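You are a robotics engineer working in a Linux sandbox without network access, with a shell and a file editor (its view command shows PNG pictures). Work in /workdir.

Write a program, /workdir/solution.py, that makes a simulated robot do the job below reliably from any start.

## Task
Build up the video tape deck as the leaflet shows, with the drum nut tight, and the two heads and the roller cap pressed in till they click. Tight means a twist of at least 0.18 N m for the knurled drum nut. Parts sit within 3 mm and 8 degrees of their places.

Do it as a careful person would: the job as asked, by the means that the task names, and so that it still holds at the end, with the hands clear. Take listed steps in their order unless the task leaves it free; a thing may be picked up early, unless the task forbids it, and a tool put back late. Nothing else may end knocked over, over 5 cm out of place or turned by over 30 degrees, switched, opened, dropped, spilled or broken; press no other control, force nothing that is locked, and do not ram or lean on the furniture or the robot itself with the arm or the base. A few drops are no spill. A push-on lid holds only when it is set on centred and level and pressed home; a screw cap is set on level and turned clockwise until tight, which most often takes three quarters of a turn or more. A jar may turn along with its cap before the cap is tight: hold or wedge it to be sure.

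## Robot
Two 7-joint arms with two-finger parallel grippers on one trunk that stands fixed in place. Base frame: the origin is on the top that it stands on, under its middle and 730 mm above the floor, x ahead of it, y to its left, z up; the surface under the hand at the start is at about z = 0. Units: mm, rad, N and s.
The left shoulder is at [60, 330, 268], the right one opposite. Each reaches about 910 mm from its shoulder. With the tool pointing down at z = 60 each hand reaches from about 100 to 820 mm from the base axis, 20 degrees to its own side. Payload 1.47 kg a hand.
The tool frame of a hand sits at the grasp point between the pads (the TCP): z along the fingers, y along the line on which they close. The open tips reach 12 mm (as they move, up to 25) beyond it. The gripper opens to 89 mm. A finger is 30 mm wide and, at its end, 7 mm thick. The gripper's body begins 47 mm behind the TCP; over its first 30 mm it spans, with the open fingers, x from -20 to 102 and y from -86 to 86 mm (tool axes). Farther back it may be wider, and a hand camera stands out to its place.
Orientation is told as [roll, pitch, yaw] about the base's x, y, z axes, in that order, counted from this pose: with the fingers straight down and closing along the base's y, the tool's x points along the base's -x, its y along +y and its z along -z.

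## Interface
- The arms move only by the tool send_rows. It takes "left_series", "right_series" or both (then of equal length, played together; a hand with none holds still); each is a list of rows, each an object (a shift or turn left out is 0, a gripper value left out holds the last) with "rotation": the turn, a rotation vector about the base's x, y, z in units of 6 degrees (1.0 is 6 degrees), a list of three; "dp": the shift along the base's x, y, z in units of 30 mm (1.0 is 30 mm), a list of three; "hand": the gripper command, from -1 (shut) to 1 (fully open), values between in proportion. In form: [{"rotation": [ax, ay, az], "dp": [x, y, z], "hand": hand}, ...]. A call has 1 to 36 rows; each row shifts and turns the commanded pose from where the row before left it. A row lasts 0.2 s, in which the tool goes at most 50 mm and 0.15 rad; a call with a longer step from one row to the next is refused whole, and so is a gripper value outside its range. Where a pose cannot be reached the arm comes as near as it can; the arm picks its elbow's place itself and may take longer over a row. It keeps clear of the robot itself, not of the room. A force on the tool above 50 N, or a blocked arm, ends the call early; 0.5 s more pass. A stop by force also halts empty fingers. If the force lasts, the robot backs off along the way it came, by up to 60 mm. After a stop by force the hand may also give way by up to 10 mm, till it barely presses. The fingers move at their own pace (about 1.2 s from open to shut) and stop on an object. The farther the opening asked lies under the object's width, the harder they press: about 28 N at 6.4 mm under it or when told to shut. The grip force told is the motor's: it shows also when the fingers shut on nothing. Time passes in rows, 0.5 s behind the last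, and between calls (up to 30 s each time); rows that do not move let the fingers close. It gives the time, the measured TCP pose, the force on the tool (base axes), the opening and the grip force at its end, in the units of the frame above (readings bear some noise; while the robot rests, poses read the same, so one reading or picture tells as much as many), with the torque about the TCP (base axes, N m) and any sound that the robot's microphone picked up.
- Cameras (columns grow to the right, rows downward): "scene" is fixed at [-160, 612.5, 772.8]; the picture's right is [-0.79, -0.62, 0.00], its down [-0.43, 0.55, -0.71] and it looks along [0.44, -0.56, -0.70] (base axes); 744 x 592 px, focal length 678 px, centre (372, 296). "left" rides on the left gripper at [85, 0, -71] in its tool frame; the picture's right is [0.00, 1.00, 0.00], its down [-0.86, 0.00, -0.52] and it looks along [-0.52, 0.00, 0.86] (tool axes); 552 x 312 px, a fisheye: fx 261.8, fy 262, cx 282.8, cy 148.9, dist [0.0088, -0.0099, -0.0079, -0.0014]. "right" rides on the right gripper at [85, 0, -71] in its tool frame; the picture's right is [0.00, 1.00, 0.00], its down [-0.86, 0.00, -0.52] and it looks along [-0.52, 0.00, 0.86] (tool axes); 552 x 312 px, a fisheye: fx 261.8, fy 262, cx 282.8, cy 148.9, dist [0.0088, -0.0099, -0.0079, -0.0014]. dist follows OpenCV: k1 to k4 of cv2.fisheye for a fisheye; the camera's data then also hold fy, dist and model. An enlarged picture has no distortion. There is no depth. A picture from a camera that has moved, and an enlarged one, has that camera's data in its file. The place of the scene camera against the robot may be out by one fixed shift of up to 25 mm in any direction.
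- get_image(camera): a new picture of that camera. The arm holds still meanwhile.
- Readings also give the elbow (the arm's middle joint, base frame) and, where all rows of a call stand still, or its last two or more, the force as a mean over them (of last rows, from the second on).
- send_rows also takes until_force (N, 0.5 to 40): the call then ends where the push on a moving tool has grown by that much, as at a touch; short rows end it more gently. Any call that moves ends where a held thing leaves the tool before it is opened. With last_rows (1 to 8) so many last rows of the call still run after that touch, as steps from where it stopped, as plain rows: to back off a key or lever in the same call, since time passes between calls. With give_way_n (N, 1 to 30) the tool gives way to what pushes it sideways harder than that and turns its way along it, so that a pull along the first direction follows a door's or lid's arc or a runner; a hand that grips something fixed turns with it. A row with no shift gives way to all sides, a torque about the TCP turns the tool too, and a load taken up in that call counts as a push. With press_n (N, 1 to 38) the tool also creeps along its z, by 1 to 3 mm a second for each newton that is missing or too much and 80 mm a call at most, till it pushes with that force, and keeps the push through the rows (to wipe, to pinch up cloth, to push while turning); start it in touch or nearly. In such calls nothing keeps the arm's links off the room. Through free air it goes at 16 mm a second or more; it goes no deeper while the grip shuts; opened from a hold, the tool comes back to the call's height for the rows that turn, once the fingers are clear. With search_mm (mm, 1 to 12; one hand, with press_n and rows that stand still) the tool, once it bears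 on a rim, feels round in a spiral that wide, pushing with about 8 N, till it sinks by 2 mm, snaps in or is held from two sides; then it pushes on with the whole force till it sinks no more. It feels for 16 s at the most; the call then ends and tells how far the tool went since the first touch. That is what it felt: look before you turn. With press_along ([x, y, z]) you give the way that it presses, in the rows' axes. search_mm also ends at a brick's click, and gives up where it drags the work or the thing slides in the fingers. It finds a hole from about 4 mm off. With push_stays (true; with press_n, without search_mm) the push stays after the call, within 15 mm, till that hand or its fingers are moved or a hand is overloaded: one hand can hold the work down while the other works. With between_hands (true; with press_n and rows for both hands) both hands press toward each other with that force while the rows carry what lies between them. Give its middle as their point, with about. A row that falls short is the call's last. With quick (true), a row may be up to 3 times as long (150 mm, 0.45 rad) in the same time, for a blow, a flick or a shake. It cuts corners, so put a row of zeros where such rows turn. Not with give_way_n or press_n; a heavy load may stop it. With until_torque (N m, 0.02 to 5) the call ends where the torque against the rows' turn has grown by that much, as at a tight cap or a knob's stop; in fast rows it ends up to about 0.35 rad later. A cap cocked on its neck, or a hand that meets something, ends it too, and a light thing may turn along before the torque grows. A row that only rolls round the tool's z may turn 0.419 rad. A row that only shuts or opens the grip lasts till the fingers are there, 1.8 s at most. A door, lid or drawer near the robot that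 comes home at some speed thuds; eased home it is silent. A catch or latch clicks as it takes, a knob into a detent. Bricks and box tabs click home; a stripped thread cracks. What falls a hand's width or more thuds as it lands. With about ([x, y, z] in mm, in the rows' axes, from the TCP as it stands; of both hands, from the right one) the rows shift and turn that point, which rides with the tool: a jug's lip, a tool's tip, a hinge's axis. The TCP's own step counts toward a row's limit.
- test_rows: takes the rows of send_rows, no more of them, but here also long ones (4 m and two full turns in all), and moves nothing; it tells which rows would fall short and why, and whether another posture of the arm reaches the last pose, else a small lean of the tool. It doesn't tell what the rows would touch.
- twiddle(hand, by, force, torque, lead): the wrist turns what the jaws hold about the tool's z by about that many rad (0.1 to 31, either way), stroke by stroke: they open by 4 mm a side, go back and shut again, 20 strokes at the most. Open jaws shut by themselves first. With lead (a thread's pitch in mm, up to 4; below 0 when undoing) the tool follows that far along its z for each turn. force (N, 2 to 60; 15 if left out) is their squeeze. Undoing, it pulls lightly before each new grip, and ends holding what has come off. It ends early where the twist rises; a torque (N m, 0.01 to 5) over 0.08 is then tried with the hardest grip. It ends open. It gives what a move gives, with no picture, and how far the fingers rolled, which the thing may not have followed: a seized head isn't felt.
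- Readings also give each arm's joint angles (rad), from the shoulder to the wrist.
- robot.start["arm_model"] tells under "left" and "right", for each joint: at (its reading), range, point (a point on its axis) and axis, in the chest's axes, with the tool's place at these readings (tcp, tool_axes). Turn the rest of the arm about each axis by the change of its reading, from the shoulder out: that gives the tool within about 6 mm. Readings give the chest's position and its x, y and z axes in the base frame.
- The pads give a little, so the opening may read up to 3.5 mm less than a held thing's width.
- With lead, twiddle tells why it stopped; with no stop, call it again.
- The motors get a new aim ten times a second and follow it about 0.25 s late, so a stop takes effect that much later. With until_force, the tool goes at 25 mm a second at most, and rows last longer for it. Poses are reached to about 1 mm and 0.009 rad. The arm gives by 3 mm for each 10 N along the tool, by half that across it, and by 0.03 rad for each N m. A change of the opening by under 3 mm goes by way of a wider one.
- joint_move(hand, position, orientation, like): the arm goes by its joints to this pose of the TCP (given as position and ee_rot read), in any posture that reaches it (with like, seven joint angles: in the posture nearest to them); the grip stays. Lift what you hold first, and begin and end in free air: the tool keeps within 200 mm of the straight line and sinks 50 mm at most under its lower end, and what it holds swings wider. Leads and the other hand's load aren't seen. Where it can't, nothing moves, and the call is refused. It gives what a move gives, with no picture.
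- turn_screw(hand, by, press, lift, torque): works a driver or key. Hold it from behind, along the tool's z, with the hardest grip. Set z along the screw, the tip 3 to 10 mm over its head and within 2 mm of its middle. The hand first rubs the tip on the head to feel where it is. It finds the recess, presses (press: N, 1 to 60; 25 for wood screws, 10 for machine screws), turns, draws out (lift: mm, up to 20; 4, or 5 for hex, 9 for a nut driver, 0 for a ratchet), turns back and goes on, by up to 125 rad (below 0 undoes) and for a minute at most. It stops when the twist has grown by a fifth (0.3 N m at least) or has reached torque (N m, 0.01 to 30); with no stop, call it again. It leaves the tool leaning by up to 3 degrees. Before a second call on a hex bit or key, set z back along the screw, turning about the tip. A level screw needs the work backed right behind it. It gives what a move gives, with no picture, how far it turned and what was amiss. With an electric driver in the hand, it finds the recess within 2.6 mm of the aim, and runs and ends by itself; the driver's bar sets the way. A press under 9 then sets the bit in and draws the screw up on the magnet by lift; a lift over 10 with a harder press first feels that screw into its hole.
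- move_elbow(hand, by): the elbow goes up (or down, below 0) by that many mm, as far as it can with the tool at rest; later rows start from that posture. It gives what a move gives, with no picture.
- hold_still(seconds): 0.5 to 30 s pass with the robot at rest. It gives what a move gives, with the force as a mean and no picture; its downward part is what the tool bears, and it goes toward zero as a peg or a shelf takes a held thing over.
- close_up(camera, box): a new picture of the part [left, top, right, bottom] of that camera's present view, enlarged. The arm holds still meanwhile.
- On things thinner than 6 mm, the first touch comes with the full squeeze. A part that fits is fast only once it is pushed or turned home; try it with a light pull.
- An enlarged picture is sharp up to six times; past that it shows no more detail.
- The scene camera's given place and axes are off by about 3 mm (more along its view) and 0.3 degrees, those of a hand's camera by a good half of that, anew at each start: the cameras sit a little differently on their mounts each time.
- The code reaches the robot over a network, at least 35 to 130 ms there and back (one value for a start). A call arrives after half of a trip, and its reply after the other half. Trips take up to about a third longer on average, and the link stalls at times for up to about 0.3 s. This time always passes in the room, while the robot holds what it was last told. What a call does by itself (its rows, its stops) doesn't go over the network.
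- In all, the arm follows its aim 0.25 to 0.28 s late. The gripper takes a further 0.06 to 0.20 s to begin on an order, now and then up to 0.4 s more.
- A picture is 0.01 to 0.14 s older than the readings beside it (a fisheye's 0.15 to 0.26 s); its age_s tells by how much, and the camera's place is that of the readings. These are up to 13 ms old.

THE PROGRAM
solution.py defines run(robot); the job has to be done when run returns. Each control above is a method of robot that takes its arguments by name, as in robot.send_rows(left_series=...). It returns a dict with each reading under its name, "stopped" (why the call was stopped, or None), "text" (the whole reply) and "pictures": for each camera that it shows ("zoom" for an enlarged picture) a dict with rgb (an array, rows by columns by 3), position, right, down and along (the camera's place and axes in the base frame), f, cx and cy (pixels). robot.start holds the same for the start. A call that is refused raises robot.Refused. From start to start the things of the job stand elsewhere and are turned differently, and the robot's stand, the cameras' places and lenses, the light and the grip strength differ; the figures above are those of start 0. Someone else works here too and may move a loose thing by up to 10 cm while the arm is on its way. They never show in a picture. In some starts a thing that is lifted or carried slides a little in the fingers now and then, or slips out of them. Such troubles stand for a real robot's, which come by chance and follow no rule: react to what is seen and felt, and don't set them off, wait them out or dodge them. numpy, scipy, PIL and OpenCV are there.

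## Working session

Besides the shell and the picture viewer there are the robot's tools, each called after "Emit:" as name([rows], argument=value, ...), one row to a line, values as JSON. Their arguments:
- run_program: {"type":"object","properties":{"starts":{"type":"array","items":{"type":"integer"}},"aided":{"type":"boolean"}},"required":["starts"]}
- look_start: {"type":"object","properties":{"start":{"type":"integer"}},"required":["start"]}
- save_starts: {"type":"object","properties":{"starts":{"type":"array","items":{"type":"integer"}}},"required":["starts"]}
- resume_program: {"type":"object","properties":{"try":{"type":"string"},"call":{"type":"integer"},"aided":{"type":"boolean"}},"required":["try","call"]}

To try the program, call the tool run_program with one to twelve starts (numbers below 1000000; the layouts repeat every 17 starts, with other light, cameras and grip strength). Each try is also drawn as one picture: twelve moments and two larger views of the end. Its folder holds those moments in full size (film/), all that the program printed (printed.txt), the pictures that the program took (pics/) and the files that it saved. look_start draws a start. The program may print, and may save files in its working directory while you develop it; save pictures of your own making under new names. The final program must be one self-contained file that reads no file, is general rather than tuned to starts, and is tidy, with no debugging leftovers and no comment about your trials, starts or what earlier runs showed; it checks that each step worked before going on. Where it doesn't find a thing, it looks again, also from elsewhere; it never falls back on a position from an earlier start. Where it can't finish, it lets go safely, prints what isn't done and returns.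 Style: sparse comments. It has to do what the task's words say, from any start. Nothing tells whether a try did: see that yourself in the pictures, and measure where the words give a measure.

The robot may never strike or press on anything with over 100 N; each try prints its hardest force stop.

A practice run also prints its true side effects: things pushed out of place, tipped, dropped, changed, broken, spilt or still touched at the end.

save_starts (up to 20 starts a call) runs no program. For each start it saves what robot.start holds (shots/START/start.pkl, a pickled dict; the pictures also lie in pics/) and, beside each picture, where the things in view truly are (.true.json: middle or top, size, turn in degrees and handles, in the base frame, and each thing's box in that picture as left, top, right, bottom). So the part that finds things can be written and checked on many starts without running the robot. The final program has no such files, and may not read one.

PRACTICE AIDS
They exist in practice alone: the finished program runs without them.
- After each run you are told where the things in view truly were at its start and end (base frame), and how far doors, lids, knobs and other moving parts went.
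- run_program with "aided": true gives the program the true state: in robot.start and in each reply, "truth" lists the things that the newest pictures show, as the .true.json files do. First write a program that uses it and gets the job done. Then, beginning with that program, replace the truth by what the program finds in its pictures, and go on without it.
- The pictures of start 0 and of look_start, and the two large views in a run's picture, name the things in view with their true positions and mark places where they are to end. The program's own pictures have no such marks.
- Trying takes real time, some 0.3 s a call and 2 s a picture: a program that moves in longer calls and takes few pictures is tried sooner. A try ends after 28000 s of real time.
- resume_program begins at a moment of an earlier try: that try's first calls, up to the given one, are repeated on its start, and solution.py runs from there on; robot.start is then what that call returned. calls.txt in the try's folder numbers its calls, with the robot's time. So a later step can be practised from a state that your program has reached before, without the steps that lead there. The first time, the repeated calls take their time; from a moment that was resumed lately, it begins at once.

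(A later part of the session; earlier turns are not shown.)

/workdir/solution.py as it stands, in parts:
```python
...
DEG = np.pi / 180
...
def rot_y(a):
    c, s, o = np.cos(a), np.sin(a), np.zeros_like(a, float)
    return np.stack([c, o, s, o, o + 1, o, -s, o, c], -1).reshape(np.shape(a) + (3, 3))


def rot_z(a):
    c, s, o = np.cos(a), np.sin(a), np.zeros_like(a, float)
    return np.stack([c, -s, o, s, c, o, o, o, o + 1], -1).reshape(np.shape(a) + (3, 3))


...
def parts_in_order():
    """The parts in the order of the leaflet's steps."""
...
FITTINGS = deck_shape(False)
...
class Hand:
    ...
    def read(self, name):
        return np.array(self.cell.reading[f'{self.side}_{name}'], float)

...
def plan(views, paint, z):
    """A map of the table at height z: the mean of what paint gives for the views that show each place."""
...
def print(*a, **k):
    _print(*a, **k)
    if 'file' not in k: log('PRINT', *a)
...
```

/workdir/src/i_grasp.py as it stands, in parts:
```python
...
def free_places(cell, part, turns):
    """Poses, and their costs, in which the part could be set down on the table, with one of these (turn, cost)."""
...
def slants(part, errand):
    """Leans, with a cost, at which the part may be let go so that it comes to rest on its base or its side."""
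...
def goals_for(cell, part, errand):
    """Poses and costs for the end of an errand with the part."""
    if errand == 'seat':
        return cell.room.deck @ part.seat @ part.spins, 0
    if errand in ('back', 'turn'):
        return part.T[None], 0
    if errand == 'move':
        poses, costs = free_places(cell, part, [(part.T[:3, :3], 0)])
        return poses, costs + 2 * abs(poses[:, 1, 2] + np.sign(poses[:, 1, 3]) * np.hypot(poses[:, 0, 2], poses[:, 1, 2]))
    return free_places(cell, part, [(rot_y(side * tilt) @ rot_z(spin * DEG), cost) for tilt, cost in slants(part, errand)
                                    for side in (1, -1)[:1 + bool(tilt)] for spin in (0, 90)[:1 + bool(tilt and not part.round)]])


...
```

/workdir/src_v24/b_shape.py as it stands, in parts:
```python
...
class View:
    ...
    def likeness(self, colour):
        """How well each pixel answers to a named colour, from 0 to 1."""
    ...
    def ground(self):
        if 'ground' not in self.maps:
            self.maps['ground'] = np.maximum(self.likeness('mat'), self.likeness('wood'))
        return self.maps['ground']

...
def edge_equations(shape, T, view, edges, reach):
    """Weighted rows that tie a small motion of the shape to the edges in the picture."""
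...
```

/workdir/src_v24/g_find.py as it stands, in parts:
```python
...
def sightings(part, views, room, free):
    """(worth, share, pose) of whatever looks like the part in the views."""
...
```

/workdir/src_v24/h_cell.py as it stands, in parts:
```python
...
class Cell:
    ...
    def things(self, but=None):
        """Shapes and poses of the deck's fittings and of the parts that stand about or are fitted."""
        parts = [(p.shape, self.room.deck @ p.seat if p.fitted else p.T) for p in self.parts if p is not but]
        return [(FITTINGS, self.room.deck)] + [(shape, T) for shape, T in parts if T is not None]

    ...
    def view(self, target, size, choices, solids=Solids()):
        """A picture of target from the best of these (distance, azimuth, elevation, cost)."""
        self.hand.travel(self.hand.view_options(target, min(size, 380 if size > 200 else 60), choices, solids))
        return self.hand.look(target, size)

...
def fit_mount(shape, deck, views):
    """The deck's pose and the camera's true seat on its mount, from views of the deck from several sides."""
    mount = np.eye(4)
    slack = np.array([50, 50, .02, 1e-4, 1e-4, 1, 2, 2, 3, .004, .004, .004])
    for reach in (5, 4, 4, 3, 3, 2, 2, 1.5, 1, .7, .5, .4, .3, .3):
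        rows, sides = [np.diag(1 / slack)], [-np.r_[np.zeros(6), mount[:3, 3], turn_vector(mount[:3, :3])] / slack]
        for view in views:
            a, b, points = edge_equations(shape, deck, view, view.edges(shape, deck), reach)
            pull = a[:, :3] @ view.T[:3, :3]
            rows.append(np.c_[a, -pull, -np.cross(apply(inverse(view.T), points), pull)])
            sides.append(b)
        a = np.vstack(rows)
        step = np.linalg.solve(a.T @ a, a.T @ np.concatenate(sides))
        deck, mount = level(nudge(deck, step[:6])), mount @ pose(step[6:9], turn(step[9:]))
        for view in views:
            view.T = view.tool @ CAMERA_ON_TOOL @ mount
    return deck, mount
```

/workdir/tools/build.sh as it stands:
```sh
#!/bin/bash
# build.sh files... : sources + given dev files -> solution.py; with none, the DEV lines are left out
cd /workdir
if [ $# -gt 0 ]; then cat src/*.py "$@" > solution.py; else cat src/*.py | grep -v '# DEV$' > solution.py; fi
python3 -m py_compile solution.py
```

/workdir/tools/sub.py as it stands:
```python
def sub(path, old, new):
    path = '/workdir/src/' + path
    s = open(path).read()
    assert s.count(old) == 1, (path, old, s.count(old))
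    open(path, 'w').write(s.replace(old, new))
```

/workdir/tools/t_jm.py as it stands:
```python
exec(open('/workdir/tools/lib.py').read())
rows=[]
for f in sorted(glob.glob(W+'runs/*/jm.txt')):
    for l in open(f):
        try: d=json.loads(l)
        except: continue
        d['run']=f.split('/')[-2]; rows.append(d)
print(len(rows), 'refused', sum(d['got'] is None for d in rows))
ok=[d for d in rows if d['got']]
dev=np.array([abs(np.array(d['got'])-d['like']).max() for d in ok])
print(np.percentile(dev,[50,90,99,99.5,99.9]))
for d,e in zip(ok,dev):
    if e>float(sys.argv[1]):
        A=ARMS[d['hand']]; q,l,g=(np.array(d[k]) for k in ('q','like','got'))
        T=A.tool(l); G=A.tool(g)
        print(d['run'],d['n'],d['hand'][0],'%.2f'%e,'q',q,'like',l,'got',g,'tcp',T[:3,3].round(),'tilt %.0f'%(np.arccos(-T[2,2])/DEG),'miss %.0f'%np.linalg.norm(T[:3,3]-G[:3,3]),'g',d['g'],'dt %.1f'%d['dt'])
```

Emit:
run_program(starts=[205,213,226,233], aided=true)

```text
start 205: the program ran to its end; ended at 1772 s after 915 calls; force stops 0; side effects: none; picture: runs/033_start205/film.png
truly, at the start (base frame, mm): video tape deck middle [371.0, -72.0, 42.0], turned 88.0 degrees; large white gear middle [45.0, -456.0, 10.0], turned 1.0 degrees; small blue gear middle [590.0, -337.0, 10.0], turned -159.0 degrees; grey reel table middle [100.0, -122.0, 13.0], turned -53.0 degrees; black reel table middle [423.0, -303.0, 22.0], turned 120.0 degrees; orange clutch wheel middle [321.0, -420.0, 19.0], turned -46.0 degrees; dull lower drum middle [463.0, 325.0, 18.0], turned -130.0 degrees; green-topped head drum middle [320.0, 133.0, 14.0], turned -134.0 degrees; white guide roller middle [329.0, 226.0, 22.0], turned 107.0 degrees; white guide roller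 middle [170.0, 82.0, 13.0], turned -47.0 degrees; rubber pinch roller middle [330.0, -489.0, 11.0], turned -40.0 degrees; knurled drum nut middle [168.0, 354.0, 12.0], turned -126.0 degrees; red erase head middle [213.0, 15.0, 15.0], turned 159.0 degrees; silver sound head middle [218.0, 277.0, 24.0], turned -36.0 degrees; yellow roller cap middle [214.0, -341.0, 15.0], turned -10.0 degrees; thick copper wire spool middle [413.0, 516.0, 345.0], turned 86.0 degrees
truly, at the end (base frame, mm): video tape deck middle [371.0, -72.0, 42.0], turned 88.0 degrees; large white gear middle [372.0, 20.0, 47.0], turned 129.0 degrees; small blue gear middle [418.0, 19.0, 47.0], turned -131.0 degrees; grey reel table middle [427.0, -146.0, 50.0], turned -130.0 degrees; black reel table middle [430.0, -55.0, 50.0], turned 158.0 degrees; orange clutch wheel middle [429.0, -101.0, 47.0], turned -18.0 degrees; dull lower drum middle [323.0, -93.0, 49.0], turned 152.0 degrees; green-topped head drum middle [323.0, -93.0, 66.0], turned 161.0 degrees; white guide roller middle [358.0, -42.0, 52.0], turned 15.0 degrees; white guide roller middle [347.0, -145.0, 52.0], turned -81.0 degrees; rubber pinch roller middle [307.0, 34.0, 50.0], turned 18.0 degrees; knurled drum nut middle [323.0, -93.0, 81.0], turned 163.0 degrees; red erase head middle [306.0, -178.0, 49.0], turned 88.0 degrees; silver sound head middle [299.0, -20.0, 49.0], turned 88.0 degrees; yellow roller cap middle [306.0, 34.0, 68.0], turned 88.0 degrees; parts carton middle [293.0, 513.0, 343.0], turned 170.0 degrees
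FLIPPED roller cap
roller cap: it is no longer where it was
the deck is built
914 calls 136 pics 1467 s real, 1772 s sim, 257 cpu, 367 MB

start 213: the program ran to its end; ended at 1465 s after 789 calls; force stops 0; side effects: none; picture: runs/033_start213/film.png
truly, at the start (base frame, mm): video tape deck middle [335.0, -8.0, 42.0], turned -12.0 degrees; large white gear middle [512.0, -245.0, 17.0], turned 84.0 degrees; small blue gear middle [496.0, -321.0, 19.0], turned -145.0 degrees; grey reel table middle [420.0, -182.0, 21.0], turned 102.0 degrees; black reel table middle [431.0, -282.0, 22.0], turned -169.0 degrees; orange clutch wheel middle [214.0, -272.0, 19.0], turned 105.0 degrees; dull lower drum middle [214.0, 234.0, 18.0], turned -149.0 degrees; green-topped head drum middle [557.0, 306.0, 8.0], turned 85.0 degrees; white guide roller middle [266.0, 341.0, 22.0], turned 155.0 degrees; white guide roller middle [416.0, 321.0, 22.0], turned -81.0 degrees; rubber pinch roller middle [338.0, -167.0, 11.0], turned 115.0 degrees; knurled drum nut middle [326.0, 224.0, 16.0], turned -84.0 degrees; red erase head middle [212.0, 387.0, 24.0], turned 25.0 degrees; silver sound head middle [431.0, 234.0, 24.0], turned 87.0 degrees; yellow roller cap middle [237.0, -446.0, 6.0], turned -28.0 degrees; tape deck leaflet middle [655.0, 0.0, 133.0], turned -90.0 degrees
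truly, at the end (base frame, mm): video tape deck middle [335.0, -8.0, 42.0], turned -12.0 degrees; large white gear middle [425.0, -25.0, 47.0], turned 126.0 degrees; small blue gear middle [416.0, -70.0, 47.0], turned -105.0 degrees; grey reel table middle [253.0, -49.0, 50.0], turned 161.0 degrees; black reel table middle [341.0, -68.0, 50.0], turned -120.0 degrees; orange clutch wheel middle [296.0, -59.0, 47.0], turned 152.0 degrees; dull lower drum middle [324.0, 44.0, 49.0], turned -117.0 degrees; green-topped head drum middle [324.0, 44.0, 66.0], turned -17.0 degrees; white guide roller middle [367.0, 0.0, 52.0], turned -36.0 degrees; white guide roller middle [268.0, 30.0, 52.0], turned 147.0 degrees; rubber pinch roller middle [452.0, 37.0, 50.0], turned 54.0 degrees; knurled drum nut middle [324.0, 44.0, 81.0], turned 5.0 degrees; red erase head middle [243.0, 76.0, 49.0], turned -13.0 degrees; silver sound head middle [400.0, 54.0, 49.0], turned -12.0 degrees; yellow roller cap middle [451.0, 37.0, 68.0], turned -24.0 degrees; parts carton middle [343.0, 563.0, 343.0], turned 170.0 degrees
FLIPPED drum nut
FLIPPED roller cap
roller cap: stopped in row 13 (right hand): the held thing left the tool
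the deck is built
785 calls 118 pics 1214 s real, 1465 s sim, 199 cpu, 368 MB

start 226: the program ran to its end; ended at 1859 s after 955 calls; force stops 0; side effects: none; picture: runs/033_start226/film.png
truly, at the start (base frame, mm): video tape deck middle [268.0, -44.0, 42.0], turned -144.0 degrees; large white gear middle [465.0, -360.0, 19.0], turned -11.0 degrees; grey reel table middle [283.0, -265.0, 22.0], turned 18.0 degrees; black reel table middle [583.0, -354.0, 13.0], turned 62.0 degrees; orange clutch wheel middle [165.0, -313.0, 17.0], turned 134.0 degrees; dull lower drum middle [195.0, 321.0, 18.0], turned 32.0 degrees; green-topped head drum middle [459.0, 321.0, 17.0], turned -138.0 degrees; white guide roller middle [375.0, 130.0, 7.0], turned 158.0 degrees; white guide roller middle [409.0, 180.0, 22.0], turned 98.0 degrees; rubber pinch roller middle [355.0, -468.0, 10.0], turned 3.0 degrees; knurled drum nut middle [240.0, 152.0, 16.0], turned 77.0 degrees; red erase head middle [271.0, 357.0, 24.0], turned -12.0 degrees; silver sound head middle [459.0, 396.0, 15.0], turned -96.0 degrees; yellow roller cap middle [445.0, -235.0, 15.0], turned 159.0 degrees; tape deck leaflet middle [599.0, -59.0, 133.0], turned -88.0 degrees; thick copper wire spool middle [413.0, 516.0, 345.0], turned 86.0 degrees
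truly, at the end (base frame, mm): video tape deck middle [268.0, -44.0, 42.0], turned -144.0 degrees; large white gear middle [194.0, -100.0, 47.0], turned -21.0 degrees; small blue gear middle [168.0, -63.0, 47.0], turned -34.0 degrees; grey reel table middle [291.0, 45.0, 50.0], turned 54.0 degrees; black reel table middle [219.0, -8.0, 50.0], turned -155.0 degrees; orange clutch wheel middle [255.0, 19.0, 47.0], turned -120.0 degrees; dull lower drum middle [314.0, -70.0, 49.0], turned 113.0 degrees; green-topped head drum middle [314.0, -70.0, 66.0], turned 123.0 degrees; white guide roller middle [340.0, -19.0, 52.0], turned 89.0 degrees; white guide roller middle [252.0, -74.0, 52.0], turned -2.0 degrees; rubber pinch roller middle [224.0, -161.0, 50.0], turned 19.0 degrees; knurled drum nut middle [314.0, -70.0, 81.0], turned 117.0 degrees; red erase head middle [391.0, -30.0, 49.0], turned -144.0 degrees; silver sound head middle [271.0, -134.0, 49.0], turned -144.0 degrees; yellow roller cap middle [224.0, -161.0, 68.0], turned 179.0 degrees; parts carton middle [293.0, 513.0, 343.0], turned 170.0 degrees
FLIPPED drum nut
FLIPPED roller cap
the deck is built
953 calls 138 pics 1526 s real, 1859 s sim, 268 cpu, 356 MB

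start 233: the program ran to its end; ended at 1705 s after 879 calls; force stops 0; side effects: none; picture: runs/033_start233/film.png
truly, at the start (base frame, mm): video tape deck middle [380.0, 11.0, 42.0], turned -92.0 degrees; large white gear middle [438.0, -313.0, 19.0], turned 36.0 degrees; small blue gear middle [297.0, -411.0, 19.0], turned 173.0 degrees; grey reel table middle [225.0, -372.0, 22.0], turned 142.0 degrees; black reel table middle [187.0, -55.0, 13.0], turned 46.0 degrees; orange clutch wheel middle [476.0, -218.0, 16.0], turned 44.0 degrees; dull lower drum middle [295.0, 323.0, 18.0], turned 12.0 degrees; green-topped head drum middle [441.0, 204.0, 17.0], turned -114.0 degrees; white guide roller middle [513.0, 419.0, 13.0], turned 30.0 degrees; white guide roller middle [532.0, 255.0, 13.0], turned -70.0 degrees; rubber pinch roller middle [203.0, -240.0, 10.0], turned -97.0 degrees; knurled drum nut middle [360.0, 448.0, 7.0], turned 107.0 degrees; red erase head middle [236.0, 296.0, 24.0], turned 104.0 degrees; silver sound head middle [237.0, 169.0, 9.0], turned 136.0 degrees; yellow roller cap middle [354.0, -414.0, 15.0], turned 2.0 degrees; parts carton middle [343.0, 563.0, 343.0], turned 170.0 degrees
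truly, at the end (base frame, mm): video tape deck middle [380.0, 11.0, 42.0], turned -92.0 degrees; large white gear middle [379.0, -80.0, 47.0], turned 93.0 degrees; small blue gear middle [333.0, -79.0, 47.0], turned -99.0 degrees; grey reel table middle [325.0, 85.0, 50.0], turned 4.0 degrees; black reel table middle [322.0, -4.0, 50.0], turned 45.0 degrees; orange clutch wheel middle [324.0, 40.0, 47.0], turned 57.0 degrees; dull lower drum middle [429.0, 31.0, 49.0], turned -36.0 degrees; green-topped head drum middle [429.0, 31.0, 66.0], turned -131.0 degrees; white guide roller middle [405.0, 84.0, 52.0], turned -46.0 degrees; white guide roller middle [393.0, -19.0, 52.0], turned 110.0 degrees; rubber pinch roller middle [444.0, -95.0, 50.0], turned 142.0 degrees; knurled drum nut middle [429.0, 32.0, 81.0], turned -24.0 degrees; red erase head middle [446.0, 117.0, 49.0], turned 88.0 degrees; silver sound head middle [452.0, -41.0, 49.0], turned 88.0 degrees; yellow roller cap middle [444.0, -95.0, 68.0], turned 87.0 degrees; parts carton middle [343.0, 563.0, 343.0], turned 170.0 degrees
FLIPPED drum nut
drum nut: stopped in row 18 (left hand): the held thing left the tool
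FLIPPED roller cap
the deck is built
879 calls 130 pics 1385 s real, 1705 s sim, 226 cpu, 366 MB
```

```bash
cd /workdir; for k in 205 213 226 233; do echo "== $k"; awk '/FLIPPED/{f=1} /inspect (pinch|guide) roller/{f=0} f' runs/033_start$k/log.txt | grep -E "pin 2|PRINT|>> (set_down|place)|push|tighten" | sed 's/stopped in row.*one//' | cut -c1-70 | sed 's/   pin 2 . \[[^]]*\]//; s/share.*//' | tr '\n' ';' | cut -c1-700; echo; grep -c leant runs/033_start$k/log.txt; done; python3 tools/t_jm.py 0.5 | grep -E "^03[23]" | cut -c1-260
```

```text
== 205
PRINT FLIPPED roller cap; lean 180 ;>> set_down roller cap; lean 180 ;>> set_down roller cap; lean 90 ;PRINT roller cap: it is no longer where it was; lean 90 ;>> set_down roller cap; lean 0 ;>> place roller cap;   push 6 height 1.3 False;   push 10 height -0.0 True;

0
== 213
PRINT FLIPPED drum nut; lean 0 ;>> place drum nut;   tighten 0.27  -0.6525501335619222;PRINT FLIPPED roller cap; lean 180 ;PRINT roller cap: stopped in row 13 (right hand): the held thing left ; lean 0 ;>> place roller cap;   push 6 height 1.4 False;   push 10 height 0.5 True;

0
== 226
PRINT FLIPPED drum nut; lean 90 ;>> set_down drum nut; lean 0 ;>> place drum nut;   tighten 0.27  -0.7355878422509123;PRINT FLIPPED roller cap; lean 0 ;>> place roller cap;   push 6 height 1.4 False;   push 10 height 0.5 True;

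0
== 233
PRINT FLIPPED drum nut; lean 180 ;PRINT drum nut: stopped in row 18 (left hand): the held thing left the; lean 0 ;>> place drum nut;   tighten 0.27  -0.3531805137311683;PRINT FLIPPED roller cap; lean 90 ;>> set_down roller cap; lean 0 ;>> place roller cap;   push 6 height 1.5 False;   push 10 height 0.7 True;

0
```

```bash
cd /workdir && cat src/b_shape.py
```

```text
# ---------------------------------------------------------------- shapes and pictures

CAMERA_ON_TOOL = pose([85, 0, -71], np.array([[0, -.856, -.517], [1, 0, 0], [0, -.517, .856]]))
COLOURS = {  # log ratios to the mat: warmth, spread; greenness, its rise with warmth, spread; brightness, spread
    'mat': (0, .05, 0, .04, .02, -.15, .45), 'wood': (.76, .055, .06, .14, .02, 0, .45),
    'plate': (.57, .06, .1, .41, .014, .3, .35), 'brass': (1.2, .2, .26, .28, .028, 0, .6),
    'yellow': (1.62, .2, .5, .45, .022, 0, .35), 'amber': (1.65, .25, .07, .05, .035, -.1, .45),
    'orange': (1.48, .28, -.17, .08, .03, -.25, .45), 'red': (1.05, .24, -.32, -.23, .06, -.2, .6),
    'green': (.18, .1, .46, -1.5, .13, -.2, .5), 'blue': (-.52, .17, -.05, -.11, .03, -.35, .4),
    'black': (.38, .08, .01, .04, .03, -.95, .28), 'grey': (.31, .045, .02, .17, .018, .05, .32),
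    'ivory': (.45, .08, .05, .14, .018, .3, .36), 'steel': (.36, .05, .02, .18, .02, .35, .35),
    'mirror': (.38, .07, .02, .1, .02, .25, .5)}
SHINY = 'plate', 'brass', 'amber', 'steel', 'mirror'


def tip_reach(width):
    """How far the fingertips reach beyond the TCP at this opening."""
    return np.interp(width, [0, 20, 40, 60, 75, 89], [25, 25, 23.5, 20.5, 17, 12])


def circle(radius, count):
    a = (np.arange(count) + .5) * 2 * np.pi / count
    return radius * np.stack([np.cos(a), np.sin(a), 0 * a], 1)


class Shape:
    """A thing made of upright cylinders (x, y, r, z0, z1, colour), blocks (low, high, colour) and drawn lines."""

    def __init__(self, rounds=(), blocks=(), gap=1.5, bevel=0.):
        self.rounds = np.array([r[:5] for r in rounds], float).reshape(-1, 5)
        self.blocks = np.array([b[:2] for b in blocks], float).reshape(-1, 2, 3)
        self.colours = np.array([r[5] for r in rounds] + [b[2] for b in blocks])
        self.gap, self.bevel = gap, bevel
        edges = []
        for x, y, r, z0, z1 in self.rounds:
            ring = circle(1, max(12, int(2 * np.pi * r / gap)))
            for z in (z0, z1) if z1 - z0 > .9 else (z1 if z1 > 0 else z0,):
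                edges.append((ring * r + [x, y, z], np.cross(UP, ring), 0 * ring))
        for low, high in self.blocks:
            solid = (high - low).min() > .9
            for k in np.flatnonzero(high - low > .9):
                along, count = np.eye(3)[k], int((high - low)[k] / gap) + 1
                for corner in np.array([c for c in np.ndindex(2, 2, 2) if not c[k] and not (c * (high - low < .9)).any()]):
                    steps = np.linspace(.5 + solid * bevel, (high - low)[k] - .5 - solid * bevel, count)[:, None]
                    outward = solid * (2 * corner - 1) * (1 - along)
                    edges.append((np.where(corner, high, low) + steps * along, along + 0 * steps, outward + 0 * steps))
        self.points, self.tangents, self.outward = (np.vstack(e) for e in zip(*edges))

    def cast(self, eye, rays):
        """For each ray from eye: the multiple of it at which it meets the shape, and which piece it meets."""
        rays = np.where(abs(rays) < 1e-9, 1e-9, rays)[:, None]
        x, y, r, z0, z1 = self.rounds.T
        a = rays[..., 0] ** 2 + rays[..., 1] ** 2
        b = (rays[..., 0] * (x - eye[0]) + rays[..., 1] * (y - eye[1])) / a
        square = b * b - ((x - eye[0]) ** 2 + (y - eye[1]) ** 2 - r * r) / a
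        root = np.where(square > 0, np.sqrt(abs(square)), -1)
        t0, t1 = (z0 - eye[2]) / rays[..., 2], (z1 - eye[2]) / rays[..., 2]
        s0, s1 = (self.blocks[:, 0] - eye) / rays, (self.blocks[:, 1] - eye) / rays
        enter = np.c_[np.maximum(b - root, np.minimum(t0, t1)), np.minimum(s0, s1).max(-1)]
        leave = np.c_[np.minimum(b + root, np.maximum(t0, t1)), np.maximum(s0, s1).min(-1)]
        enter[(leave < enter) | (enter < 0)] = np.inf
        return enter.min(1), enter.argmin(1)

    def hides(self, eye, points):
        rays = points - eye
        return self.cast(eye, rays)[0] < 1 - .35 / np.linalg.norm(rays, axis=1)

    def edges(self, eye):
        """Points and directions of the edges and outlines that show from eye."""
        points, tangents = [self.points], [self.tangents]
        for x, y, r, z0, z1 in self.rounds:
            away = np.hypot(eye[0] - x, eye[1] - y)
            count = int((z1 - z0) * away / np.hypot(away, eye[2] - z0) / self.gap + .3)
            if away > r and count:
                for a in np.arctan2(eye[1] - y, eye[0] - x) + np.array([-1, 1]) * np.arccos(r / away):
                    z = z0 + (z1 - z0) * (np.arange(count) + .5) / count
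                    points.append(np.c_[0 * z + x + (r + .01) * np.cos(a), 0 * z + y + (r + .01) * np.sin(a), z])
                    tangents.append(np.tile(UP, (count, 1)))
        points, tangents = np.vstack(points), np.vstack(tangents)
        aside = np.cross(tangents, unit(points - eye))
        shown = ~self.hides(eye, points) & (np.linalg.norm(aside, axis=1) > .3)
        if self.bevel:
            facing = (unit(aside) * self.outward).sum(1, keepdims=True)
            crest = np.where(abs(facing) > 1, unit(aside) * np.sign(facing), unit(self.outward))
            points = points + self.bevel * (crest - self.outward)
        return points[shown], tangents[shown]


def finger_shape(width):
    tip, half = tip_reach(width), width / 2
    blocks = []
    for s in (-1, 1):
        for inner, outer, wide, z0, z1 in ((-.5, 9, 16.5, tip - 12, tip + 1.5), (-.5, 16, 17, tip - 62, tip - 8)):
            y0, y1 = sorted((s * (half + inner), s * (half + outer)))
            blocks.append(((-wide, y0, z0), (wide, y1, z1), 'black'))
    return Shape(blocks=blocks + [((-24, -half - 45, -110), (24, half + 45, tip - 50), 'black')], gap=1e3)


def behind_balls(eye, points, centres, radii):
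    rays, centres = points - eye, centres - eye
    length = np.linalg.norm(rays, axis=1, keepdims=True)
    along = np.clip(rays @ centres.T / length, 0, length)
    return ((centres ** 2).sum(1) - 2 * along * (rays @ centres.T / length) + along ** 2 < radii ** 2).any(1)


class View:
    """An enlarged picture of a hand's camera."""

    def __init__(self, picture, tool, width, mount, arms, mat):
        self.rgb = np.asarray(picture['rgb'])
        self.f, self.centre = picture['f'], np.array([picture['cx'], picture['cy']]) - .5
        self.tool, self.T = tool, tool @ CAMERA_ON_TOOL @ mount
        self.covers, self.arms = [(finger_shape(width), tool)], arms
        self.tone = cv2.GaussianBlur(np.log(self.rgb.astype(np.float32) + 25), (0, 0), .9)
        self.mat, self.maps = mat, {}

    @property
    def eye(self):
        return self.T[:3, 3]

    def project(self, points):
        v = (points - self.eye) @ self.T[:3, :3]
        return self.centre + self.f * v[..., :2] / np.maximum(v[..., 2:], 1e-3)

    def rays(self, pixels):
        v = (pixels - self.centre) / self.f
        return np.concatenate([v, np.ones_like(v[..., :1])], -1) @ self.T[:3, :3].T

    def on_level(self, pixels, z):
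        rays = self.rays(np.asarray(pixels, float))
        return self.eye + rays * (z - self.eye[2]) / np.minimum(rays[..., 2:], -1e-3)

    def pixel_size(self, point):
        return max((point - self.eye) @ self.T[:3, 2], 1) / self.f

    def shows(self, points, border=3):
        pixels = self.project(points)
        shown = ((pixels > border) & (pixels < np.array(self.rgb.shape[1::-1]) - 1 - border)).all(-1)
        shown[shown] = ~behind_balls(self.eye, points[shown], *self.arms)
        for shape, T in self.covers:
            back = inverse(T)
            shown[shown] = ~shape.hides(apply(back, self.eye), apply(back, points[shown]))
        return shown

    def clear(self):
        """1 where the table shows, 0 behind the robot and at the picture's border."""
        if 'clear' not in self.maps:
            high, wide = self.rgb.shape[:2]
            shown = self.shows(self.on_level(np.dstack(np.mgrid[1.5:high:4, 1.5:wide:4][::-1]), 10))
            self.maps['clear'] = cv2.resize(shown.astype(np.float32), (wide, high))
        return self.maps['clear']

    def likeness(self, colour):
        """How well each pixel answers to a named colour, from 0 to 1."""
        smooth = cv2.GaussianBlur(self.rgb.astype(np.float32), (0, 0), .8)
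        r, g, b = cv2.split(np.log((smooth + 8) / np.float32(self.mat + 8)))
        warm, warm_by, green, rise, green_by, bright, bright_by = COLOURS[colour]
        away = (((r - b - warm) / warm_by) ** 2 + ((g - (r + b) / 2 - green - rise * (r - b - warm)) / green_by) ** 2
                + (((r + g + b) / 3 - bright) / bright_by) ** 2) / 8
        glare = np.clip((smooth[..., 0] - 215) / 40, 0, .8) * (colour in SHINY)
        return np.maximum(1 / (1 + away * away * away), glare)

    def ground(self):
        if 'ground' not in self.maps:
            self.maps['ground'] = np.maximum(self.likeness('mat'), self.likeness('wood'))
        return self.maps['ground']

    def odds(self, colour):
        """From -1 to 1: how much each pixel speaks for a thing of this colour rather than the ground."""
        if colour not in self.maps:
            for old in [name for name in self.maps if name in COLOURS][:-2]:
                del self.maps[old]
            odds = (1.3 * self.likeness(colour) - .3) * (1 - self.ground()) - self.ground()
            self.maps[colour] = np.maximum(odds, -.1 if colour in ('steel', 'mirror') else -1) * self.clear()
        return self.maps[colour]

    def grain(self):
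        """Strength and doubled angle of the edges at a scale of about a millimetre."""
        if 'grain' not in self.maps:
            scale = max(.6 / self.pixel_size(self.on_level(np.array(self.rgb.shape[1::-1]) / 2, 0)), .7)
            smooth = cv2.GaussianBlur(self.tone, (0, 0), scale) * scale
            x, y = np.gradient(smooth, axis=(1, 0))
            weight = self.clear() / ((x * x + y * y).sum(2) + .004)
            self.maps['grain'] = np.dstack([(x * x - y * y).sum(2) * weight, 2 * (x * y).sum(2) * weight])
        return self.maps['grain']

    def edges(self, shape, T):
        """The shape's edge points and their directions, in its own axes, that this picture shows."""
        points, tangents = shape.edges(apply(inverse(T), self.eye))
        shown = self.shows(apply(T, points))
        return points[shown], tangents[shown]

    def profiles(self, points, tangents, steps):
        """Each edge's normal in the picture, and the contrast found at these steps (pixels) along it."""
        pixels = self.project(points)
        along = unit(self.project(points + .1 * tangents) - pixels)
        normals = along[:, ::-1] * [1, -1]
        at = pixels[:, None] + steps[:, None] * normals[:, None]
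        across = sample(self.tone, at + normals[:, None]) - sample(self.tone, at - normals[:, None])
        beside = sample(self.tone, at + along[:, None]) - sample(self.tone, at - along[:, None])
        return normals, np.maximum(np.sqrt((across ** 2).mean(-1)) - 1.2 * np.sqrt((beside ** 2).mean(-1)), 0)

    def nearest_edges(self, points, tangents, reach):
        """Normals, offsets (pixels) and weights of the picture's edges that best answer to these."""
        step = max(.5, reach / 10)
        steps = np.arange(-int(2 * reach / step) - 2, int(2 * reach / step) + 3) * step
        normals, contrast = self.profiles(points, tangents, steps)
        before, here, after = contrast[:, :-2], contrast[:, 1:-1], contrast[:, 2:]
        offsets = steps[1:-1] + step * .5 * (after - before) / np.maximum(2 * here - before - after, 1e-6)
        worth = (here >= before) & (here > after)
        worth = worth * here ** 2 / (here ** 2 + .07 ** 2) * np.exp(-.5 * np.minimum((offsets / reach) ** 2, 50))
        best = np.arange(len(points)), worth.argmax(1)
        return normals, np.where(worth[best] > 0, offsets[best], 0), worth[best]

    def pull(self, points, normals):
        """How each point's offset along its normal changes as the point shifts."""
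        v = (points - self.eye) @ self.T[:3, :3]
        return np.c_[normals, -(normals * v[:, :2]).sum(1) / v[:, 2]] * (self.f / v[:, 2:]) @ self.T[:3, :3].T


def sample(image, pixels):
    grid = np.ascontiguousarray(pixels, np.float32)
    return cv2.remap(image, grid, None, cv2.INTER_LINEAR, borderMode=cv2.BORDER_REPLICATE)


def nudge(T, step):
    return pose(T[:3, 3] + step[:3], turn(step[3:6]) @ T[:3, :3])


def edge_equations(shape, T, view, edges, reach):
    """Weighted rows that tie a small motion of the shape to the edges in the picture."""
    points, tangents = apply(T, edges[0]), edges[1] @ T[:3, :3].T
    size = view.pixel_size(T[:3, 3])
    normals, offsets, worth = view.nearest_edges(points, tangents, max(reach / size, 1.))
    pull = view.pull(points, normals)
    weights = np.sqrt(worth) * size / np.hypot(.6 * reach + .3, 2 * size)
    return np.c_[pull, np.cross(points - T[:3, 3], pull)] * weights[:, None], offsets * weights, points


def fit(shape, T, views, slack, reaches=(2.5, 2, 1.5, 1.1, .8, .6, .45, .3, .3), axes=np.eye(3)):
    """The pose near T at which the shape's edges lie on those in the views; slack holds it to T along axes."""
    start, both = T, np.kron(np.eye(2), axes.T) / np.array(slack, float)[:, None]
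    for count, reach in enumerate(reaches):
        if count % 3 == 0:
            edges = [view.edges(shape, T) for view in views]
        rows, sides = [both], [both @ np.r_[start[:3, 3] - T[:3, 3], turn_vector(start[:3, :3] @ T[:3, :3].T)]]
        for view, shown in zip(views, edges):
            if len(shown[0]):
                a, b, _ = edge_equations(shape, T, view, shown, reach)
                rows.append(a)
                sides.append(b)
        a = np.vstack(rows)
        T = nudge(T, np.linalg.solve(a.T @ a, a.T @ np.concatenate(sides)))
    return T


def edge_support(shape, T, view):
    """The share of the shape's edges that the picture bears out, and how many it could show."""
    points, tangents = view.edges(shape, T)
    if len(points) < 8:
        return 0., len(points)
    reach = max(.4 / view.pixel_size(T[:3, 3]), 1.)
    return view.nearest_edges(apply(T, points), tangents @ T[:3, :3].T, reach)[2].mean(), len(points)
```

```bash
cd /workdir && python3 - <<'EOF'
exec(open('tools/sub.py').read())
sub('b_shape.py', '"""A thing made of upright cylinders (x, y, r, z0, z1, colour), blocks (low, high, colour) and drawn lines."""', '"""A thing made of upright cylinders (x, y, r, z0, z1, colour) and blocks (low, high, colour)."""')
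EOF
tools/build.sh; wc solution.py; grep -nE "DEV|\blog\(|open\(|truth|pickle|json|start [0-9]|trial" solution.py | grep -v "np.log"; python3 - <<'EOF'
import ast,re,collections
s=open('/workdir/solution.py').read(); t=ast.parse(s)
words=collections.Counter(re.findall(r'\w+',s))
for n in ast.walk(t):
    if isinstance(n,(ast.FunctionDef,ast.ClassDef)) and words[n.name]<2 and n.name!='run': print('unused def',n.name)
    if isinstance(n,ast.FunctionDef):
        st={x.id for x in ast.walk(n) if isinstance(x,ast.Name) and isinstance(x.ctx,ast.Store)}|{a.arg for a in n.args.args}
        ld={x.id for x in ast.walk(n) if isinstance(x,ast.Name) and isinstance(x.ctx,ast.Load)}
        u=st-ld-{'_','self'}
        if u: print('unused in',n.name,u)
    if isinstance(n,ast.Attribute) and isinstance(n.ctx,ast.Store):
        if not any(isinstance(x,ast.Attribute) and x.attr==n.attr and isinstance(x.ctx,ast.Load) for x in ast.walk(t)): print('unused attr',n.attr)
for n in t.body:
    if isinstance(n,ast.Assign):
        for x in ast.walk(n):
            if isinstance(x,ast.Name) and isinstance(x.ctx,ast.Store) and words[x.id]<2: print('unused const',x.id)
for i,l in enumerate(s.split('\n'),1):
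    if len(l)>128: print(i,len(l),l.strip()[:150])
    if '#' in l and '----' not in l: print('comment',i,l[l.index('#'):])
print(re.findall(r'\n{4,}',s).__len__(), [s[m.start()-30:m.start()+40] for m in re.finditer(r'[^\n]\n{1,2}# ----',s)])
EOF
```

```text
  2115  13700 106541 solution.py
unused in edge_equations {'shape'}
comment 88 # log ratios to the mat: warmth, spread; greenness, its rise with warmth, spread; brightness, spread
comment 353 # x, y, radius and top of the collar, radius and top of the post
comment 407 # the lean of a wheel that rests upside down on its hub and rim
comment 414 # the share of its edges that a good picture shows
comment 475 # link, two ends and radius of each capsule of the right arm; the left is its mirror image
comment 482 # the robot picks its elbow's place itself
1169 131 paint = free * plan([view], lambda v: np.max([v.likeness(c) for c in colours], 0) * (1 - v.ground()), part.height * .7 + 4)
1209 136 seen = [(part, *sighting) for part in {p.name: p for p in doubtful}.values() for sighting in sightings(part, views, room, free)]
1413 138 choices = [((side + a) * DEG, e * DEG, abs(a) / 20 + (e - 62) / 10) for a in range(-60, 61, 20) for e in (62, 72, 82, 95)]
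1427 129 for heights in ((230, 88, 0), (260, 76, .6), (300, 64, 1.5)), ((220, 52, 0), (250, 60, .5), (300, 50, .8), (300, 70, 2)):
1431 141 views[-1].covers += [(shape, T) for shape, T in self.things(part) if shape is FITTINGS or np.linalg.norm(T[:3, 3] - point) < 150]
1640 130 for side in (1, -1)[:1 + bool(tilt)] for spin in (0, 90)[:1 + bool(tilt and not part.round)]])
2021 135 poses = [fit(part.shape, shifted(seat, UP * z), [view], [.3, .3, 5, .02, .02, .03]) for z in np.arange(0, part.entry + 1, 3.5)]
2076 138 choices = [(290, (azimuth + a) * DEG, e * DEG, abs(a) / 30 + (e - 66) / 12) for a in range(-60, 61, 30) for e in (66, 78, 90)]
0 ['.leaflet)\n        return solids\n# ------------------------------------', '(found, key=lambda f: f[0])[1:]\n# ------------------------------------', ' @ mount\n    return deck, mount\n# ------------------------------------', ' plan: plan[0])\n    return best\n# ------------------------------------']
```

```bash
cd /workdir && python3 - <<'EOF'
import glob
exec(open('tools/sub.py').read())
sub('b_shape.py', "def edge_equations(shape, T, view, edges, reach):", "def edge_equations(T, view, edges, reach):")
sub('b_shape.py', "edge_equations(shape, T, view, shown, reach)", "edge_equations(T, view, shown, reach)")
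sub('h_cell.py', "edge_equations(shape, deck, view, view.edges", "edge_equations(deck, view, view.edges")
sub('g_find.py', """        paint = free * plan([view], lambda v: np.max([v.likeness(c) for c in colours], 0) * (1 - v.ground()), part.height * .7 + 4)
""", """        paint = free * plan([view], lambda v: np.max([v.likeness(c) for c in colours], 0) * (1 - v.ground()),
                            part.height * .7 + 4)
""")
sub('g_find.py', """        seen = [(part, *sighting) for part in {p.name: p for p in doubtful}.values() for sighting in sightings(part, views, room, free)]
""", """        kinds = {part.name: part for part in doubtful}.values()
        seen = [(part, *sighting) for part in kinds for sighting in sightings(part, views, room, free)]
""")
sub('h_cell.py', """(e - 62) / 10) for a in range(-60, 61, 20) for e in (62, 72, 82, 95)]""", """(e - 62) / 10)
                           for a in range(-60, 61, 20) for e in (62, 72, 82, 95)]""")
sub('h_cell.py', """        for heights in ((230, 88, 0), (260, 76, .6), (300, 64, 1.5)), ((220, 52, 0), (250, 60, .5), (300, 50, .8), (300, 70, 2)):
""", """        from_above = (230, 88, 0), (260, 76, .6), (300, 64, 1.5)
        from_aside = (220, 52, 0), (250, 60, .5), (300, 50, .8), (300, 70, 2)
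        for heights in from_above, from_aside:
""")
sub('h_cell.py', """for shape, T in self.things(part) if shape is FITTINGS""", """for shape, T in self.things(part)
                                 if shape is FITTINGS""")
sub('i_grasp.py', """    return free_places(cell, part, [(rot_y(side * tilt) @ rot_z(spin * DEG), cost) for tilt, cost in slants(part, errand)
                                    for side in (1, -1)[:1 + bool(tilt)] for spin in (0, 90)[:1 + bool(tilt and not part.round)]])
""", """    ways = list(product((1, -1), (0,) if part.round else (0, np.pi / 2)))
    return free_places(cell, part, [(rot_y(side * tilt) @ rot_z(spin), cost) for tilt, cost in slants(part, errand)
                                    for side, spin in (ways if tilt else ways[:1])])
""")
sub('j_job.py', """[.3, .3, 5, .02, .02, .03]) for z in np.arange""", """[.3, .3, 5, .02, .02, .03])
                 for z in np.arange""")
sub('j_job.py', """(e - 66) / 12) for a in range(-60, 61, 30)""", """(e - 66) / 12)
                       for a in range(-60, 61, 30)""")
files = sorted(glob.glob('src/*.py'))
for f in files:
    s = open(f).read().strip('\n') + '\n'
    open(f, 'w').write(s + ('\n\n' if f != files[-1] else ''))
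EOF
tools/build.sh && python3 -c "import solution; print(len(solution.parts_in_order()))" && timeout 200 python3 tools/t_chain.py 5 6 90 && timeout 100 python3 tools/t_under.py | tail -3; cp solution.py out/final_v1.py
```

```text
14
5 roller cap 90.0  r stand13 p-75->30@390,-260+0 r seat3 p0 OK 2s
erase head 1 1 [348.48 284.85  24.  ] lean 0 share 0.85 edges 0.74  0.3s
erase head 2 1 [348.98 286.29  27.28] lean 2 share 0.68 edges 0.68  0.6s
erase head 2 2 [348.98 286.29  27.28] lean 2 share 0.68 edges 0.68  1.0s
```

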